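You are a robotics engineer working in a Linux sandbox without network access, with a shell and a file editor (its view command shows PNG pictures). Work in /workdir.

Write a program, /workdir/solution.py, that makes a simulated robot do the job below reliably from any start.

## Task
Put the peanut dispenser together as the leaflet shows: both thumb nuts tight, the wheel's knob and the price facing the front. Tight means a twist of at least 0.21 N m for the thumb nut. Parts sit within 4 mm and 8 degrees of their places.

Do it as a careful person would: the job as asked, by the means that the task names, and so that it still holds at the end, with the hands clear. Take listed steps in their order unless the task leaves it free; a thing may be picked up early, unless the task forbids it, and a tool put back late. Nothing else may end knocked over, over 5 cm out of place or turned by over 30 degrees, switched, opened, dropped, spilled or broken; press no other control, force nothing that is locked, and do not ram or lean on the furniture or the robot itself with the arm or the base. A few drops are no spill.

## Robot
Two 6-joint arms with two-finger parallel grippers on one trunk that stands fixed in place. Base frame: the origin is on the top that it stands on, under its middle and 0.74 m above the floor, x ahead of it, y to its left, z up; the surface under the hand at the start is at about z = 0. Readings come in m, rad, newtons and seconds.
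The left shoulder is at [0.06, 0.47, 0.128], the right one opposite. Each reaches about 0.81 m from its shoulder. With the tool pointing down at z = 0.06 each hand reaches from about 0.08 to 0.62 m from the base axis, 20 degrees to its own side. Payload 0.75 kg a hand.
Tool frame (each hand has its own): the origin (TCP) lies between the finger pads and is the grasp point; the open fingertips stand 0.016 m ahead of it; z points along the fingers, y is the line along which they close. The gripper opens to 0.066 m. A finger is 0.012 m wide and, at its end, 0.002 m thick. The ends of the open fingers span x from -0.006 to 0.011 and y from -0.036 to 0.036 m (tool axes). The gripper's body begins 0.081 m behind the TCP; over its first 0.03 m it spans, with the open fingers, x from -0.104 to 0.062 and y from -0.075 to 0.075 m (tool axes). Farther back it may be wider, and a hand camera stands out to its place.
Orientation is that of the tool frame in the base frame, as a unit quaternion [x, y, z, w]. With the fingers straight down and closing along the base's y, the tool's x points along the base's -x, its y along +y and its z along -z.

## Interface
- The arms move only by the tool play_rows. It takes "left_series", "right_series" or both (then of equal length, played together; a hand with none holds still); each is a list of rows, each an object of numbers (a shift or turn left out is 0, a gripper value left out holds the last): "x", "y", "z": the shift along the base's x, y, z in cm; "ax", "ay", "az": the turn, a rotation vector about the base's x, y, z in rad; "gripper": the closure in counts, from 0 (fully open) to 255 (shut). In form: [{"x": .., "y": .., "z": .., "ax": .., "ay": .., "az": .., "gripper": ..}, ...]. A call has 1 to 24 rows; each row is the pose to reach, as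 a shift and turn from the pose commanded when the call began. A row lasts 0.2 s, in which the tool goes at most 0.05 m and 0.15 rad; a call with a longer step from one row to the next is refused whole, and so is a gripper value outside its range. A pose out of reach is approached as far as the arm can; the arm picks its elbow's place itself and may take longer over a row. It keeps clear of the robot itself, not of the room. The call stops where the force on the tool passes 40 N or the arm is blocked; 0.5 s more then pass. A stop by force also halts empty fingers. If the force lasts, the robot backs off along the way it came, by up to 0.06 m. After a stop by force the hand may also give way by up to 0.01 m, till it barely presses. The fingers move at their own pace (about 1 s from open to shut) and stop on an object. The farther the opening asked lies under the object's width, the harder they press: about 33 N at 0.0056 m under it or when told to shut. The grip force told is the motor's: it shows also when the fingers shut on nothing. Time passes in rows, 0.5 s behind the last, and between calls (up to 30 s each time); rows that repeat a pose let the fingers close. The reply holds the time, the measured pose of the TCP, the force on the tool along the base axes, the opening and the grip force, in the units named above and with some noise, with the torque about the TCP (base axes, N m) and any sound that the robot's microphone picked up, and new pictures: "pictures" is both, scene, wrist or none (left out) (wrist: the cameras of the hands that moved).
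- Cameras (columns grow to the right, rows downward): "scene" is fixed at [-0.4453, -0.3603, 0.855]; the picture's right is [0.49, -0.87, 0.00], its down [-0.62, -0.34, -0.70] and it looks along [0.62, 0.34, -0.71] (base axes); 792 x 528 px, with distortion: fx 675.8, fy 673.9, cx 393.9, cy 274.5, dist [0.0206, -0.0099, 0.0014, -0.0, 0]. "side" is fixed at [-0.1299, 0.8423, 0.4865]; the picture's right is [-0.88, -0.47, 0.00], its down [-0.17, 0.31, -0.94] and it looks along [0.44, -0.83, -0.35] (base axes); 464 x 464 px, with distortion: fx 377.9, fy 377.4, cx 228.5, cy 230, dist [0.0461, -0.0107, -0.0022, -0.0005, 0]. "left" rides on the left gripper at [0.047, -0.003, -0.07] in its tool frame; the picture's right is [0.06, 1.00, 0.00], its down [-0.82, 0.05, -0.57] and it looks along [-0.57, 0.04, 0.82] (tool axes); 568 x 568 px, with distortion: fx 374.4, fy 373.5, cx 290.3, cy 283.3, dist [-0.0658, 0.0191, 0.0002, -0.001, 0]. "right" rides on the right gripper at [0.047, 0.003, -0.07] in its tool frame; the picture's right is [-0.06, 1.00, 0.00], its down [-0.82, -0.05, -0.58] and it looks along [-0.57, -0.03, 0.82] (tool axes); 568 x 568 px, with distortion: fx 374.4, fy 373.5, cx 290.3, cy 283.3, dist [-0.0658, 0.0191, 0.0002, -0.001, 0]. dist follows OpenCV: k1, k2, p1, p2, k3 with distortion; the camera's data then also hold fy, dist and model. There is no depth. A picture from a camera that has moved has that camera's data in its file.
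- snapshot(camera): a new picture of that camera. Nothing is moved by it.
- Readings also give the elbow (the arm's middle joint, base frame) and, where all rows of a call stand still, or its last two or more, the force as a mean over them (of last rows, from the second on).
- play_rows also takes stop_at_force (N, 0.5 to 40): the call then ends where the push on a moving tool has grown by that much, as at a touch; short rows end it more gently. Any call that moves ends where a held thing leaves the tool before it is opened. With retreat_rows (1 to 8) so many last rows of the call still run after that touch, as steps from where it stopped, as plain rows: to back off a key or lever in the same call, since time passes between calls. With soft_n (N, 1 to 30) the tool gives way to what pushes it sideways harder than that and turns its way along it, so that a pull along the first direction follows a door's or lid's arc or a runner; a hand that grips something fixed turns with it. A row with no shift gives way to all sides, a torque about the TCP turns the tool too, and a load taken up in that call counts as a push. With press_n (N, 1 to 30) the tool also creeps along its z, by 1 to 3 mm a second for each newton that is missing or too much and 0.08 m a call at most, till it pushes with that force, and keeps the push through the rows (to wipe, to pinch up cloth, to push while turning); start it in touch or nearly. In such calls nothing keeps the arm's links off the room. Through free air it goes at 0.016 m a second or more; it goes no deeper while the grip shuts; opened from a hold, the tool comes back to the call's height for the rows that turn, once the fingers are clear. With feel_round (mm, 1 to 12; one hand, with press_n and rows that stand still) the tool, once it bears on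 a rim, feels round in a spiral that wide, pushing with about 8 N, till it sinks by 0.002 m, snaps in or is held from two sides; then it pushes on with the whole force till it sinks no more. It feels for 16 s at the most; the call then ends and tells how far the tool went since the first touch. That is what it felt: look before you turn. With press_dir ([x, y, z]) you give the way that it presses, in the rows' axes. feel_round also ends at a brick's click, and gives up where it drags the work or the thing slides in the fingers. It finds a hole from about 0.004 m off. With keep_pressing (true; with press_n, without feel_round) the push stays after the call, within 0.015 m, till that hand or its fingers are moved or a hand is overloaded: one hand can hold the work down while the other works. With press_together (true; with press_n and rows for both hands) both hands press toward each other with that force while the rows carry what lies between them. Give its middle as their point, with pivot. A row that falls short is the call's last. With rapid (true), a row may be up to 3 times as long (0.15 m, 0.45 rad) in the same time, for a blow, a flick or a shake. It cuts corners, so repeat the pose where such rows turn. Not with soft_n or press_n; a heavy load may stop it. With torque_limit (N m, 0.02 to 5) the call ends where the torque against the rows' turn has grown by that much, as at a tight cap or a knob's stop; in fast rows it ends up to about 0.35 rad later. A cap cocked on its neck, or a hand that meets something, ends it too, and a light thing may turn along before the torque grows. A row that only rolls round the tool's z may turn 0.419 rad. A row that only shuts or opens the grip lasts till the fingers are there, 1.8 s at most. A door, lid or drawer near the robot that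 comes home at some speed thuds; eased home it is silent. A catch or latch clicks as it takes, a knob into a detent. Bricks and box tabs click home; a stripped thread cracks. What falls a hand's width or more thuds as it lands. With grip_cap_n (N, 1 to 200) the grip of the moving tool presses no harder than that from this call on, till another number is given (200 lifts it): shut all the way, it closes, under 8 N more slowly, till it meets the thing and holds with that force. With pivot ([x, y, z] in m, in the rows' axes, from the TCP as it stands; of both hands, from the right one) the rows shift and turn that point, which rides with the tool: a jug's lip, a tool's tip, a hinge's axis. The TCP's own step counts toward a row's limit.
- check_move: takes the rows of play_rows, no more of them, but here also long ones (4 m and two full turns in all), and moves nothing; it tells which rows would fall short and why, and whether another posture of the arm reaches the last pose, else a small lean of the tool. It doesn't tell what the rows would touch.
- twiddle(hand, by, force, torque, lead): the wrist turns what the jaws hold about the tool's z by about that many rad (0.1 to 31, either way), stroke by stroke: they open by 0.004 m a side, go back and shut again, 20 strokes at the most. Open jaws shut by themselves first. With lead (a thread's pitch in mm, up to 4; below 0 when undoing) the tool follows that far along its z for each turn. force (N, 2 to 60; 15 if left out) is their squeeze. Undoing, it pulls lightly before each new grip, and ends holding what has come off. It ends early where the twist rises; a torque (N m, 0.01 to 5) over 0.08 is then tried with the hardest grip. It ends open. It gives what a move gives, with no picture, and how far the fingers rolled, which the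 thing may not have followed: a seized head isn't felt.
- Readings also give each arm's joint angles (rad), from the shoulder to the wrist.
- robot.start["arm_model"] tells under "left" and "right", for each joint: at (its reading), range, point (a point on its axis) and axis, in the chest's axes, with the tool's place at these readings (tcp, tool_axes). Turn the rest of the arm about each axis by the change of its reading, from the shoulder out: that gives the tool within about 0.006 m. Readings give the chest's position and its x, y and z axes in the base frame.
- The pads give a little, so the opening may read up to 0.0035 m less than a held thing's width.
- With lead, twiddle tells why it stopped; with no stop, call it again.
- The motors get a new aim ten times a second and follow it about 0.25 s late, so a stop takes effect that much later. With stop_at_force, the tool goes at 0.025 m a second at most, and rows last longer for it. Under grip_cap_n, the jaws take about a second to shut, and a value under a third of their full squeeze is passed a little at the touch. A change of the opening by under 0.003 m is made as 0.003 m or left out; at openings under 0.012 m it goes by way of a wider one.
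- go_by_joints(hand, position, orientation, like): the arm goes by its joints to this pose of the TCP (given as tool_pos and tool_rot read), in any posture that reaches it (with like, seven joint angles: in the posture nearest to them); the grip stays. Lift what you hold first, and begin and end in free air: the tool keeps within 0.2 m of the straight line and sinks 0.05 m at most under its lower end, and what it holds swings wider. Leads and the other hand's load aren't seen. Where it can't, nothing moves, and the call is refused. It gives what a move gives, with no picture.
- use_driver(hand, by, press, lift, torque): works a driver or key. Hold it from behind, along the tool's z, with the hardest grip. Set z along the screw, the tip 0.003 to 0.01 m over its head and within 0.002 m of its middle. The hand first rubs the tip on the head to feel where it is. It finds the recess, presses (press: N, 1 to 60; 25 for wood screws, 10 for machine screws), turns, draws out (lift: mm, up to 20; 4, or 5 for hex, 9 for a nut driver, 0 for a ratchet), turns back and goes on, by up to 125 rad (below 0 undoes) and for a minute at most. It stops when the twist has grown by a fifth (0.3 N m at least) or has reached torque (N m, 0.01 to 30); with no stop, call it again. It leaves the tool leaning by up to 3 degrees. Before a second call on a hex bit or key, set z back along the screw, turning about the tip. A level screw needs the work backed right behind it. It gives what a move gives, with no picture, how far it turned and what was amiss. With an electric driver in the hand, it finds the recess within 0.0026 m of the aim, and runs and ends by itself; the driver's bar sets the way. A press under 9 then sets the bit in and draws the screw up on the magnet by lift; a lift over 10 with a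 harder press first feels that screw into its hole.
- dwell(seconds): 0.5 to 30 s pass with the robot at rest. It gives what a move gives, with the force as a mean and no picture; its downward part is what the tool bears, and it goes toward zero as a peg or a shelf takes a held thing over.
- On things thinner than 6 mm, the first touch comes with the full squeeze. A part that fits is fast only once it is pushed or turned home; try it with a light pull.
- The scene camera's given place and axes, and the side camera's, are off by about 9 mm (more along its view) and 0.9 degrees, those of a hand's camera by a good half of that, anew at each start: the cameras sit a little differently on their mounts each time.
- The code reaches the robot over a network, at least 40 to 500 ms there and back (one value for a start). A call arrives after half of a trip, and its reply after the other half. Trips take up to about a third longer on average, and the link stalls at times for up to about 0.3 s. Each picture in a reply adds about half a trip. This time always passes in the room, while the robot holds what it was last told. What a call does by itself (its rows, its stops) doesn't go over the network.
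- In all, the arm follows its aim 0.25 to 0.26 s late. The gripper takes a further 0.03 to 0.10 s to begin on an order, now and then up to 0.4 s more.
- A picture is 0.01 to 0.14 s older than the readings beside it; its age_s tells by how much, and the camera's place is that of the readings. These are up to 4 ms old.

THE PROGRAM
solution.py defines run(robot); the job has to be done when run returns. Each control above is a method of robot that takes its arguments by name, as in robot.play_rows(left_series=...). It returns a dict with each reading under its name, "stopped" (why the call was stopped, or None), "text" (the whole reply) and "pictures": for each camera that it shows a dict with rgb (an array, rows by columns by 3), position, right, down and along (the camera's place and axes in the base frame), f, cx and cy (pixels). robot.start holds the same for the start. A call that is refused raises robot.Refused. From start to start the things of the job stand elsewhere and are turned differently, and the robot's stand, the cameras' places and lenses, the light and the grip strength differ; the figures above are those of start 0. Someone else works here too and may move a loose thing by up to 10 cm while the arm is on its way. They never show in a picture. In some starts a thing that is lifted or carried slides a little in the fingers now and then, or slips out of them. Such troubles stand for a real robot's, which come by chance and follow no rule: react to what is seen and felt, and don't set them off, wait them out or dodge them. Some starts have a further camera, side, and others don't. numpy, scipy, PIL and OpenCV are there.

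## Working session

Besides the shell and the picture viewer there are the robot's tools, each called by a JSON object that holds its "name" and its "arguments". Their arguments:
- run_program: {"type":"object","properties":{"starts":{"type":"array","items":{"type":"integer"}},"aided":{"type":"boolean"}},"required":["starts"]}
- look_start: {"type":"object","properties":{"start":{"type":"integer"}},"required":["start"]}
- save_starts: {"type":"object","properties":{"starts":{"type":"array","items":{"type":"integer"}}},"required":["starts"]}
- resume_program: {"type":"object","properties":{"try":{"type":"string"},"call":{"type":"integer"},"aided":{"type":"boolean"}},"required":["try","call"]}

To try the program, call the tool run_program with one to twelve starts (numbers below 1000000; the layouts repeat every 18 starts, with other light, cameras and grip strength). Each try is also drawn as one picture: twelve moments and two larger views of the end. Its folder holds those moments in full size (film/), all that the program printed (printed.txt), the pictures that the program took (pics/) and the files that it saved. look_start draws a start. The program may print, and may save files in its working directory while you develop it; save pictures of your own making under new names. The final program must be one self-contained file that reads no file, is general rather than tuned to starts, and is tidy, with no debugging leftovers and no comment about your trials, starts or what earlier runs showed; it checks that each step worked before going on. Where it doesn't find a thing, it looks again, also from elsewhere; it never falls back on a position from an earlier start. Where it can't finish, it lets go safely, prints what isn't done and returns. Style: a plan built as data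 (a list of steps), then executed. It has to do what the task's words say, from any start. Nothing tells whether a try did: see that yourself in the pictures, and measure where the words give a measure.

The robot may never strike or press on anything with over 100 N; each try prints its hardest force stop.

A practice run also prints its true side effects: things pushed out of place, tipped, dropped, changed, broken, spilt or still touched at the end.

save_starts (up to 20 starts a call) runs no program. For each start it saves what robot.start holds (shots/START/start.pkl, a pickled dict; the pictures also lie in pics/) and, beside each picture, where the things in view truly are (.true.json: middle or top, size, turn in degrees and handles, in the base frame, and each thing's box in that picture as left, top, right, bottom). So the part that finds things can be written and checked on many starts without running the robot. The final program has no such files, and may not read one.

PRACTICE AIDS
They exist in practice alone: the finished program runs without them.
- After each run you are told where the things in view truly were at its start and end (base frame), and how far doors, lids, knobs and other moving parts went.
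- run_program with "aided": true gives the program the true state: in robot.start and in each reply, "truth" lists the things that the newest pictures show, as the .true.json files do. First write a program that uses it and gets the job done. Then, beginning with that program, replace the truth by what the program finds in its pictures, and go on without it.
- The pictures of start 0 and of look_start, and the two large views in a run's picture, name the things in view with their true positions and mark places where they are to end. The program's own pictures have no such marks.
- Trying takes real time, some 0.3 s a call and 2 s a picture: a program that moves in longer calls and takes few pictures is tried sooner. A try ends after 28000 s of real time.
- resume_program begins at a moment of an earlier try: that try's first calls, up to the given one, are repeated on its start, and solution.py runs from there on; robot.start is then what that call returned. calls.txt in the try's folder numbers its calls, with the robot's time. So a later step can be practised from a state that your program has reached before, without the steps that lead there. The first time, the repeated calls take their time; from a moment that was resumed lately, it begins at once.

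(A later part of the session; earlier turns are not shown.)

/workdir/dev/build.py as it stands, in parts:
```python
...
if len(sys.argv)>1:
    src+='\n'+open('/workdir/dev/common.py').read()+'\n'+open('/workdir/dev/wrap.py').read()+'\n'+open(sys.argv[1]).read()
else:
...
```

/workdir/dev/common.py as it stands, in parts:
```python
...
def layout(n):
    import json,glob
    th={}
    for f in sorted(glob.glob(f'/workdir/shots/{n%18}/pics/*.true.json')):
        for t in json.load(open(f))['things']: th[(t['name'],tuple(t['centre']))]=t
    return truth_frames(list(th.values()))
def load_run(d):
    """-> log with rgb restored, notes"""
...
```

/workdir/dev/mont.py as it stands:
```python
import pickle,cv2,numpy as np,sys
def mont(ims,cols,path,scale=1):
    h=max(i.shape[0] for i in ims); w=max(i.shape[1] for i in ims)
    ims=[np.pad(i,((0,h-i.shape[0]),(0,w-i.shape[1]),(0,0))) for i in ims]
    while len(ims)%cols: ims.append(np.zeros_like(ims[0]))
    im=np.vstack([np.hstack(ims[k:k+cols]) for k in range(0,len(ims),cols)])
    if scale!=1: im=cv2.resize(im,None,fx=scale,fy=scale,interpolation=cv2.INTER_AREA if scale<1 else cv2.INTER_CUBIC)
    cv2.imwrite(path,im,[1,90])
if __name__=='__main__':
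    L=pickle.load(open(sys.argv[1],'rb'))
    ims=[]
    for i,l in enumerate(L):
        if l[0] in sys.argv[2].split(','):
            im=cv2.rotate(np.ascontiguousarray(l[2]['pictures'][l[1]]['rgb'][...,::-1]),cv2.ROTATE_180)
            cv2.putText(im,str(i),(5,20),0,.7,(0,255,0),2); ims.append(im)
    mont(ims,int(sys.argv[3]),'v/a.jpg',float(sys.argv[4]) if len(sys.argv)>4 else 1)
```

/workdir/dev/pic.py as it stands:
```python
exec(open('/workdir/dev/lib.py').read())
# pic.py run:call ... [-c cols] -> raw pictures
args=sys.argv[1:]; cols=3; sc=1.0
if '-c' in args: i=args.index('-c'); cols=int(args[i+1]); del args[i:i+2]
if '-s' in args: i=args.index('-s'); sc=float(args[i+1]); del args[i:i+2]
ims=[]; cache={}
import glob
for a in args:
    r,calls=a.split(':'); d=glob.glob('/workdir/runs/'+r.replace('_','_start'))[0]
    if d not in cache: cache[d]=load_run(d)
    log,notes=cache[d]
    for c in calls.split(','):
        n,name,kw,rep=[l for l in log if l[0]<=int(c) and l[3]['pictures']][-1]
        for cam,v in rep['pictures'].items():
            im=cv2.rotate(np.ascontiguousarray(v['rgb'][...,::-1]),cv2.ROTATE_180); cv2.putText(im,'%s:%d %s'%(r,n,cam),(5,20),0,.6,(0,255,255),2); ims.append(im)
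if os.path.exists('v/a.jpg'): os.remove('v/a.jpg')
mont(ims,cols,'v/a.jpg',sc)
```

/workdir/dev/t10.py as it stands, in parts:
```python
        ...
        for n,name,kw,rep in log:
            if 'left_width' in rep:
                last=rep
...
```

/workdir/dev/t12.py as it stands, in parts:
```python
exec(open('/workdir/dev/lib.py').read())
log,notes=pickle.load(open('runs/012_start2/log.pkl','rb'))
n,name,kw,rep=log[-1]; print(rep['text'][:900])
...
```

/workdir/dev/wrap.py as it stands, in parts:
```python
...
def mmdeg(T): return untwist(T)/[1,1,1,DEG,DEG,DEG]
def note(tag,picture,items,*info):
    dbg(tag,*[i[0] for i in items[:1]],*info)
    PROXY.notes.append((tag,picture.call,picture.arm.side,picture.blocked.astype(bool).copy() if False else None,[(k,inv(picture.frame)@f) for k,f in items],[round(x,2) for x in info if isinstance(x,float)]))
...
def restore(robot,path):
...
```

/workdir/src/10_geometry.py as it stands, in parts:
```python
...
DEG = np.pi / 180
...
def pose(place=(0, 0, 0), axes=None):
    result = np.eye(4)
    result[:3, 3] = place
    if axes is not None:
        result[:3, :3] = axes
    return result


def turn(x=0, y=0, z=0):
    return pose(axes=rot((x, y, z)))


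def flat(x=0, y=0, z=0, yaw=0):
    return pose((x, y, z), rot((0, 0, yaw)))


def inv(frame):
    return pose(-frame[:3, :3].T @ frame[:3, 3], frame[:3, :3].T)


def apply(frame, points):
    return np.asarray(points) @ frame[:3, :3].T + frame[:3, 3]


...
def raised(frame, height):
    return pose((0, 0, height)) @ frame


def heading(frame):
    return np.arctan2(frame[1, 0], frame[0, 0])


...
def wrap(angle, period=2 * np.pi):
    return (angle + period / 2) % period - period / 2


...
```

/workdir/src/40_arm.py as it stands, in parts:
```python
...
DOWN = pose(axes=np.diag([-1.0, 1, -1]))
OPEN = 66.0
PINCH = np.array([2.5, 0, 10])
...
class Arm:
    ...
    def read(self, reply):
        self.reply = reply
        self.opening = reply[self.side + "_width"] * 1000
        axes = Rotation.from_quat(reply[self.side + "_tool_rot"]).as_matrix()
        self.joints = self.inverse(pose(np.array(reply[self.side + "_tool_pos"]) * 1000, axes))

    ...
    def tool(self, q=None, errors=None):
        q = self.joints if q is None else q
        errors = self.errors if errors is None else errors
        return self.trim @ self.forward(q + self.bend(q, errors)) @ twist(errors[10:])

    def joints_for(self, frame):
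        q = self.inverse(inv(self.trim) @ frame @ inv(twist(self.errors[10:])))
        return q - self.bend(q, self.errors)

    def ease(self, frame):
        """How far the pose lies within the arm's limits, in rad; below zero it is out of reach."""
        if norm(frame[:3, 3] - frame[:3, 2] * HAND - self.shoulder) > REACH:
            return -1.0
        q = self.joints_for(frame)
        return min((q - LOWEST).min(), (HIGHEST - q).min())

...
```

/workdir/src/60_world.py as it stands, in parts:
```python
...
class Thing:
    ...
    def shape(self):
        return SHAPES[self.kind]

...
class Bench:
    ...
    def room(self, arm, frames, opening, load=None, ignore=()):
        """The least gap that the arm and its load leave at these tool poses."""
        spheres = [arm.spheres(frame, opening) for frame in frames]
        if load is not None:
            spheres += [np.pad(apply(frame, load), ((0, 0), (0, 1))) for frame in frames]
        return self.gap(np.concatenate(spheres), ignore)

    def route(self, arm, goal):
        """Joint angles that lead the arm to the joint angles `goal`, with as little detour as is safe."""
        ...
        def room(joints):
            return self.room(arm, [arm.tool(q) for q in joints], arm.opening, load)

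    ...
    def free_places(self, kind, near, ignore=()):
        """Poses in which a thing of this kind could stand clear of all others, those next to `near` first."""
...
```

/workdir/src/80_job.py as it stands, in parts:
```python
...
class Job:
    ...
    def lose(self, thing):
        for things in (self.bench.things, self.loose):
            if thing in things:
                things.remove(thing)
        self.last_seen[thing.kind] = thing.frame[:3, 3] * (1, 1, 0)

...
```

View /workdir/v/a.jpg

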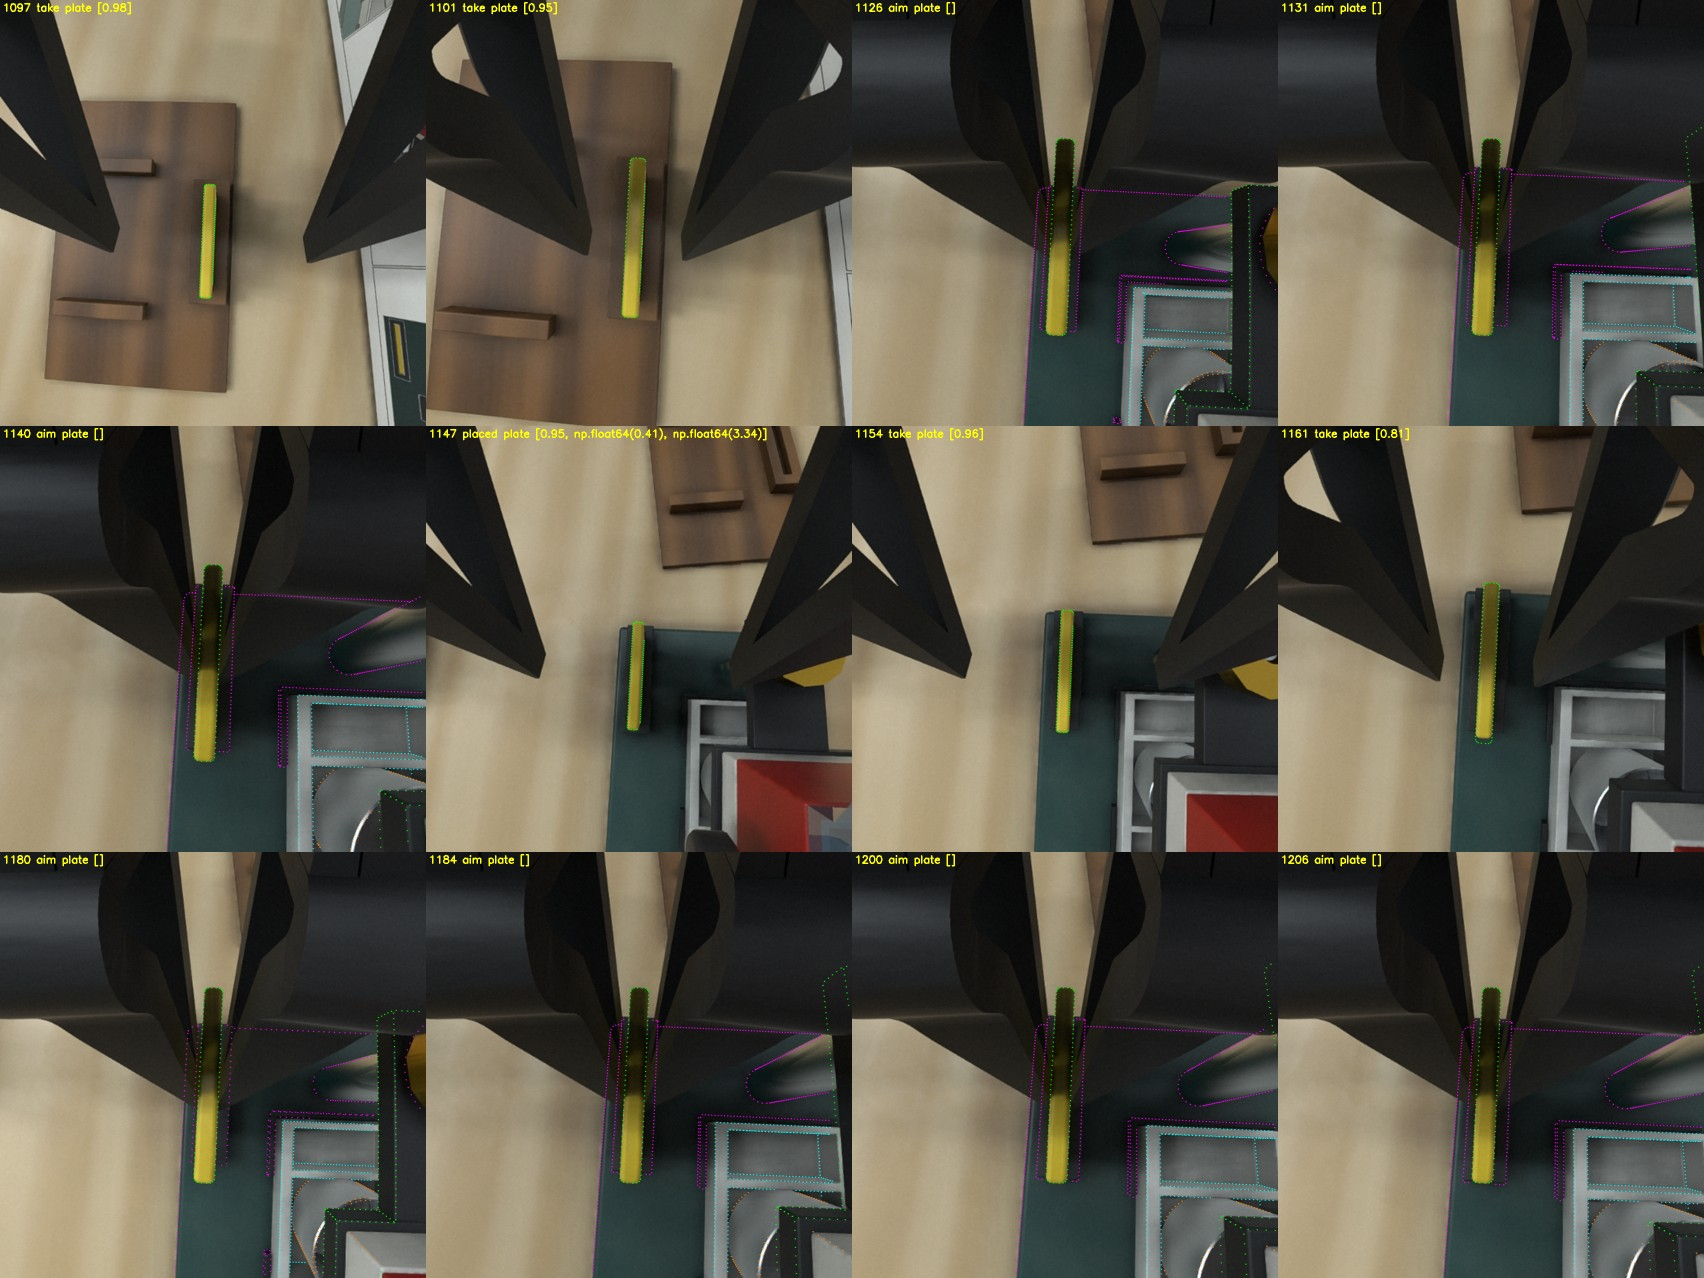

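```bash
cd /workdir && cat dev/lib.py dev/t3.py; tail -22 runs/017_start8/dbg.txt | cut -c1-160; grep -hE "in hand" runs/017_start*/dbg.txt | awk '{print}' >/dev/null; for s in 1 2 3 8; do grep -E "gripped|in hand|FETCH" runs/017_start$s/dbg.txt | awk '/FETCH/{k=$4" "$5} /gripped/{f=1} /in hand/{if(f) print k,$0; f=0}' | cut -c1-110; done | sort | grep -v plate
```

```text
"""dev: load src/*.py as one module namespace"""
import glob,os,sys,pickle,time
os.environ['OMP_NUM_THREADS']='1'; os.environ['OPENBLAS_NUM_THREADS']='1'
for f in sorted(glob.glob('/workdir/src/*.py')):
    exec(compile(open(f).read(),f,'exec'))
np.set_printoptions(precision=2,suppress=True,linewidth=170)
exec(open('/workdir/dev/common.py').read())
sys.path.insert(0,'/workdir/dev')
from mont import mont
def dbg(*a): print(*[('%.2f'%x if isinstance(x,float) else x) for x in a])
def mmdeg(T): return untwist(T)/[1,1,1,DEG,DEG,DEG]
exec(open('/workdir/dev/lib.py').read())
log,notes=load_run('runs/012_start2')
class R: pass
robot=R(); robot.start=log[0][3]
def dbg(*a): pass
for n in (map(int,sys.argv[1:]) if len(sys.argv)>1 else range(18)):
    t0=time.time(); job=Job(robot); L=layout(n); L.setdefault('foot',flat(280,-80,0,-np.pi/2))
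    for k,f in L.items():
        t=Thing(k.split()[0],f); job.bench.things.append(t)
        if t.kind in HOLDS: job.loose.append(t)
        if k=='foot': job.foot=job.built['foot']=t
    out=[]
    for step in PLAN:
        def take(thing,g): job.lose(thing); g.arm.load=Thing(thing.kind,inv(g.grip)); out.append('%s:%s%d'%(step.name[:2] if step.kind=='nut' else step.name[:3],g.arm.side[0],round(np.arcsin(g.grip[2,0])/DEG)))
        def set_down(arm,f): t=Thing(arm.load.kind,f); arm.load=None; job.bench.things.append(t); job.loose.append(t); out[-1]+='>'
        job.take=take; job.set_down=set_down; job.seek=lambda k:(_ for _ in ()).throw(Trouble('unseen'))
        try:
            arm=job.fetch(step); out[-1]+='/%.2f'%arm.joints_for(raised(job.seat(step)@inv(arm.load.frame),step.snug))[2]; arm.load=None
        except Trouble as e: out.append('!!'+step.name+str(e)[:6])
        t=Thing(step.kind,job.seat(step)); job.bench.things.append(t); job.built[step.name]=t
    print(n,'%.0fs'%(time.time()-t0),' '.join(out),flush=True)
                       ~~~~~~^^^^^^^^^
  File "solution.py", line 1613, in do
    raise self.troubled
  File "solution.py", line 1602, in do
    self.clear_hands() if self.troubled else None
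    ~~~~~~~~~~~~~~~~^^
  File "solution.py", line 1469, in clear_hands
    self.set_down(arm, frame)
    ~~~~~~~~~~~~~^^^^^^^^^^^^
  File "solution.py", line 1444, in set_down
    self.bench.travel(arm, arm.joints_for(raised(frame @ inv(arm.load.frame), 35)))
    ~~~~~~~~~~~~~~~~~^^^^^^^^^^^^^^^^^^^^^^^^^^^^^^^^^^^^^^^^^^^^^^^^^^^^^^^^^^^^^^
  File "solution.py", line 914, in travel
    self.go(arm, goal)
    ~~~~~~~^^^^^^^^^^^
  File "solution.py", line 918, in go
    for aim in self.route(arm, goal):
               ~~~~~~~~~~^^^^^^^^^^^
  File "solution.py", line 907, in route
    raise Trouble(f"the {arm.side} arm has no clear way")
<run_path>.Trouble: the right arm has no clear way

bridge left [186 309s]    in hand 0.69 541 [-2.29  0.13  2.79 -0.15  0.71  0.09]
bridge left [191 329s]    in hand 0.68 391 [ 1.94  0.05  1.94 -0.33  1.08  0.04]
bridge left [230 435s]    in hand 0.67 503 [ 0.53  0.05 -0.5  -0.09 -0.2  -0.07]
bridge left [243 402s]    in hand 0.60 405 [-0.21  0.12  2.12  0.05 -0.52  0.  ]
bridge right [251 404s]    in hand 0.70 492 [ 0.28 -0.04 -0.62 -0.04  0.14  0.39]
cup left [140 250s]    in hand 0.84 103 [-0.13  0.   -0.31  0.31 -0.43 -0.12]
cup right [140 251s]    in hand 0.60 151 [-0.38  0.03 -0.09 -0.03 -0.8   0.13]
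cup right [182 314s]    in hand 0.79 102 [-0.09 -0.02 -0.57 -0.21 -0.45 -0.3 ]
cup right [188 362s]    in hand 0.67 160 [ 0.27  0.02 -0.39  0.01 -0.33  0.02]
dish left [66 156s]    in hand 0.73 651 [ 0.47  0.08 -0.43 -0.05  0.59 -0.03]
dish left [72 163s]    in hand 0.71 618 [-0.33 -0.02 -0.1  -0.37 -0.47  0.11]
dish left [79 185s]    in hand 0.67 785 [-0.03  0.07  0.32 -0.46 -0.29 -0.21]
dish right [115 227s]    in hand 0.79 679 [ 0.34 -0.03 -0.13  0.11  0.42 -0.01]
dish right [126 271s]    in hand 0.80 628 [ 0.56 -0.13 -1.48 -0.2   0.33  0.15]
dish right [75 159s]    in hand 0.73 654 [ 0.04 -0.02  0.17  0.36  0.08 -0.15]
hopper right [1031 1927s]    in hand 0.58 662 [ 0.35 -0.01  0.12 -0.    0.13  0.14]
hopper right [798 1526s]    in hand 0.60 629 [-0.07  0.02 -0.16  0.75  0.67 -0.48]
hopper right [850 1614s]    in hand 0.58 655 [-0.57 -0.01 -0.2   0.45  0.12 -0.06]
hopper right [851 1396s]    in hand 0.71 477 [-0.47 -0.02  2.03  0.03  1.43  0.4 ]
hopper right [866 1387s]    in hand 0.74 483 [-0.06 -0.02  0.07 -0.01 -0.14 -0.29]
hopper right [893 1690s]    in hand 0.58 642 [-0.65 -0.04 -1.3  -0.32 -0.5   0.64]
hopper right [938 1767s]    in hand 0.59 653 [ 0.06  0.02 -0.65  0.26  0.1  -0.15]
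hopper right [952 1528s]    in hand 0.72 493 [ 0.57 -0.04 -0.51 -0.38  0.   -0.7 ]
hopper right [985 1848s]    in hand 0.57 646 [-0.5  -0.01 -0.96 -0.22  0.02  0.23]
housing right [654 1310s]    in hand 0.52 815 [ 0.37  0.09 -0.73 -0.24 -0.08 -0.23]
housing right [681 1140s]    in hand 0.58 873 [ 0.07  0.01 -0.83  0.92  0.1   0.55]
housing right [693 1178s]    in hand 0.52 751 [-0.13 -0.05 -0.52  0.2  -0.1   0.14]
housing right [775 1277s]    in hand 0.59 815 [ 0.19 -0.01 -0.71 -0.24 -0.09 -0.28]
left nut [269 414s]    in hand 0.58 71 [-0.12  0.08 -0.18  0.17 -0.19  0.11]
left nut [284 529s]    in hand 0.63 55 [-0.17 -0.03 -0.39 -0.01  0.25  0.05]
left nut [299 475s]    in hand 0.60 60 [ 0.6   0.01 -0.3   0.04  0.47 -0.08]
left nut [303 471s]    in hand 0.62 61 [-0.   -0.07  0.   -0.11  0.65 -0.04]
lid right [1023 1628s]    in hand 0.90 146 [ 0.34 -0.   -0.24 -0.1  -0.11  1.38]
lid right [1066 1669s]    in hand 0.79 141 [ 1.69 -0.04  2.37 -0.05 -0.72  2.17]
lid right [909 1456s]    in hand 0.89 158 [ 0.32 -0.03 -0.87  0.82 -0.58  0.98]
right nut [437 854s]    in hand 0.60 77 [-0.11  0.17 -0.02 -0.27  0.29  0.06]
right nut [443 738s]    in hand 0.64 68 [-2.5  -0.13  0.02 -0.18 -0.41  0.06]
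right nut [473 796s]    in hand 0.65 73 [-0.2   0.04 -0.08  0.35  0.83 -0.19]
right nut [483 808s]    in hand 0.58 71 [-0.13  0.2  -1.26  0.65 -1.59  0.14]
spout right [604 1226s]    in hand 0.60 732 [-0.38 -0.1   0.03  0.04 -0.53  0.32]
spout right [628 1073s]    in hand 0.62 633 [-0.72 -0.06 -0.97  0.42  0.52  0.89]
spout right [632 1100s]    in hand 0.58 749 [-0.26 -0.05  0.18 -0.17 -0.75  0.23]
spout right [714 1193s]    in hand 0.56 750 [ 0.36 -0.14 -1.02 -0.22  0.31 -1.24]
wheel right [693 1370s]    in hand 0.66 321 [-0.41  0.02 -0.78  0.31 -0.58 -0.16]
wheel right [737 1431s]    in hand 0.66 298 [-0.37 -0.01 -1.38  0.24 -0.21 -0.16]
wheel right [748 1253s]    in hand 0.65 324 [-0.33  0.05 -0.91  0.16 -0.26  1.47]
wheel right [754 1232s]    in hand 0.59 253 [ 0.71 -0.08 -0.23 -0.32 -0.21  1.11]
wheel right [795 1313s]    in hand 0.65 324 [-0.22 -0.19  0.    1.88 -0.09 -1.26]
wheel right [814 1309s]    in hand 0.62 250 [ 0.3  -0.13 -0.57 -0.36 -0.41  1.08]
wheel right [837 1362s]    in hand 0.63 201 [-0.07 -0.04 -0.41 -0.29  0.58 -1.34]
wheel right [880 1427s]    in hand 0.72 245 [ 1.64 -0.15 -1.53 -0.57  0.58  0.66]
```

```bash
cd /workdir && cat > dev/rs.py <<'E'
# state(run, checkpoint, call) -> job with arms at that call
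exec(open('/workdir/dev/lib.py').read())
exec(open('/workdir/dev/wrap.py').read().replace('def dbg','def _dbg').replace('def note','def _note'))
def note(*a): pass
def state(d,k,call,pics=False):
    log,notes=load_run(d) if pics else pickle.load(open(d+'/log.pkl','rb'))
    class R: pass
    robot=R(); robot.start=log[0][3]
    job,_=restore(robot,d+'/ck%d.pkl'%k)
    rep=[l for l in log if l[0]<=call and 'left_width' in l[3]][-1][3]
    for a in job.arms: a.read(rep); a.aim=a.joints.copy()
    return job,log,notes
E
cat > dev/t20.py <<'E'
exec(open('/workdir/dev/rs.py').read())
job,log,notes=state('runs/017_start8',9,913)
arm=job.arms[1]; lid=[t for t in job.loose if t.kind=='lid'][0]; job.lose(lid)
grip=flat(0,0,27,0)@DOWN@turn(y=40*DEG)@pose(-PINCH)
arm.load=Thing('lid',inv(grip))
print(arm.joints,arm.tool(),arm.tool()@arm.load.frame, arm.ease(arm.tool()))
load = apply(arm.load.frame, arm.load.shape.cloud[arm.load.shape.cloud[:, 2] > 6])
for frame in job.bench.free_places(arm.load.kind, arm.tool()[:3, 3]):
    tools = [raised(frame @ inv(arm.load.frame), z) for z in (0, 35, 65)]
    if min(map(arm.ease, tools)) > 0.05 and job.bench.room(arm, tools, OPEN, load) > 0.5: break
print(frame)
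goal=arm.joints_for(raised(frame @ inv(arm.load.frame), 35)); print(goal)
full=apply(arm.load.frame,arm.load.shape.cloud)
print(job.bench.room(arm,[arm.tool()],22,full),job.bench.room(arm,[arm.tool(goal)],22,full))
for l in (0.12,.3,.55): print([round(job.bench.room(arm,[arm.tool(goal-(0,x,0,0,0,0))],22,full),1) for x in np.linspace(0,l,6)])
print(job.bench.route(arm,goal))
E
python dev/t20.py 2>&1 | tail -30; python - <<'E'
exec(open('/workdir/dev/lib.py').read())
L=layout(14)
for k,f in L.items(): print(k,f[:2,3],heading(f)/DEG)
E
```

```text
[0.94 0.13 1.13 0.36 1.34 2.5 ] [[  0.01   1.    -0.01 291.05]
 [  0.79   0.     0.61 -34.22]
 [  0.61  -0.01  -0.79 350.03]
 [  0.     0.     0.     1.  ]] [[  0.     1.     0.01 290.53]
 [ -1.     0.     0.04 -27.1 ]
 [  0.04  -0.01   1.   316.69]
 [  0.     0.     0.     1.  ]] 0.48030873599858914
[[  0.71  -0.71   0.   110.  ]
 [  0.71   0.71   0.   -90.  ]
 [  0.     0.     1.     0.  ]
 [  0.     0.     0.     1.  ]]
[1.29 0.61 1.36 0.26 1.79 0.45]
40 5.537046569033741
[np.float64(5.5), np.float64(4.2), np.float64(4.2), np.float64(4.0), np.float64(5.1), np.float64(8.3)]
[np.float64(5.5), np.float64(4.1), np.float64(8.3), np.float64(9.1), np.float64(10.4), np.float64(13.8)]
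[np.float64(5.5), np.float64(8.2), np.float64(9.9), np.float64(20.8), 40, 40]
[array([0.94, 0.01, 1.13, 0.36, 1.34, 2.5 ]), array([1.29, 0.31, 1.36, 0.26, 1.79, 0.45]), array([1.29, 0.61, 1.36, 0.26, 1.79, 0.45])]
dish [154. 180.] 49.00000000000001
cup [104.  16.] -97.0
bridge [296. 160.] -85.0
plate [365. 166.] -85.0
spout [  10. -132.] 104.0
housing [ -15. -331.] 143.0
wheel [ 308.99 -236.09] -70.0
hopper [ 242. -343.] 167.0
lid [ 317. -473.] 50.0
nut 1 [151. -86.] -10.0
nut 2 [ 160. -165.] 20.0
foot [280. -80.] -90.0
board [318. 162.] -85.0
case [ 555. -410.] -95.0
leaflet [539. 256.] -87.0
```

```bash
cd /workdir && grep -E "take spout|found spout" runs/017_start2/dbg.txt | cut -c1-120; grep -E "take cup|found cup" runs/017_start3/dbg.txt | cut -c1-120; python dev/pic.py 017_2:560,573 017_3:105,117 -c 4 -s 0.7; cat runs/017_start3/printed.txt | head -20
```

```text
[50 112s] found spout 0.79 [ 503.32 -168.74   71.81]
[560 1130s] take spout 0.09 [ 3.2  -2.03  0.8  -0.18  0.1   0.16]
[573 1163s] found spout 0.74 [ 591.85 -205.76   72.23]
[577 1176s] take spout 0.64 [-0.21  0.98 -1.61 -0.02  0.16  0.39]
[580 1180s] take spout 0.53 [ 0.45  0.2  -0.07  0.08 -0.1  -0.07]
[50 101s] found cup 0.70 [  17.69 -232.01   -0.12]
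[105 195s] take cup 0.05 [-2.05  0.22  0.5  -0.    0.1   0.62]
[117 219s] found cup 0.72 [ -36.82 -194.84    1.04]
[119 222s] take cup 0.63 [ 0.57 -0.17  0.06 -0.11 -0.72 -0.01]
[123 226s] take cup 0.76 [ 0.1   0.35 -0.56 -0.04  0.11 -0.33]
While trying to stand the cup in the dish: the cup is not where it was.
While trying to lay the bridge on the posts: the bridge does not sit right.
While trying to lay the wheel in the notches, knob to the front: the wheel does not sit right.
While trying to stand the price plate in its slot, price to the front: the plate does not sit right.
While trying to stand the price plate in its slot, price to the front: the plate does not sit right.
While trying to stand the price plate in its slot, price to the front: the plate does not sit right.
While trying to stand the price plate in its slot, price to the front: the plate does not sit right.
```

View /workdir/v/a.jpg

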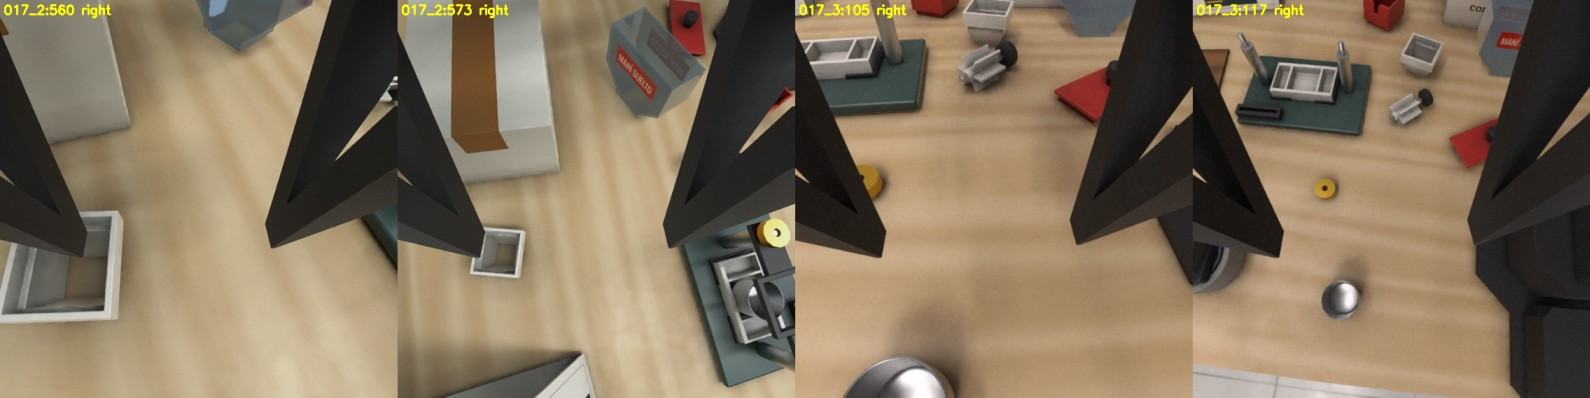

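```bash
cd /workdir && git status 2>/dev/null | head -3; mkdir -p backup && cp -r src backup/src_017
wc -l src/*
```

```text
  105 src/10_geometry.py
  221 src/20_shapes.py
  165 src/30_vision.py
  257 src/40_arm.py
   63 src/50_plan.py
  183 src/60_world.py
  128 src/65_finder.py
   52 src/70_calibration.py
  446 src/80_job.py
 1620 total
```

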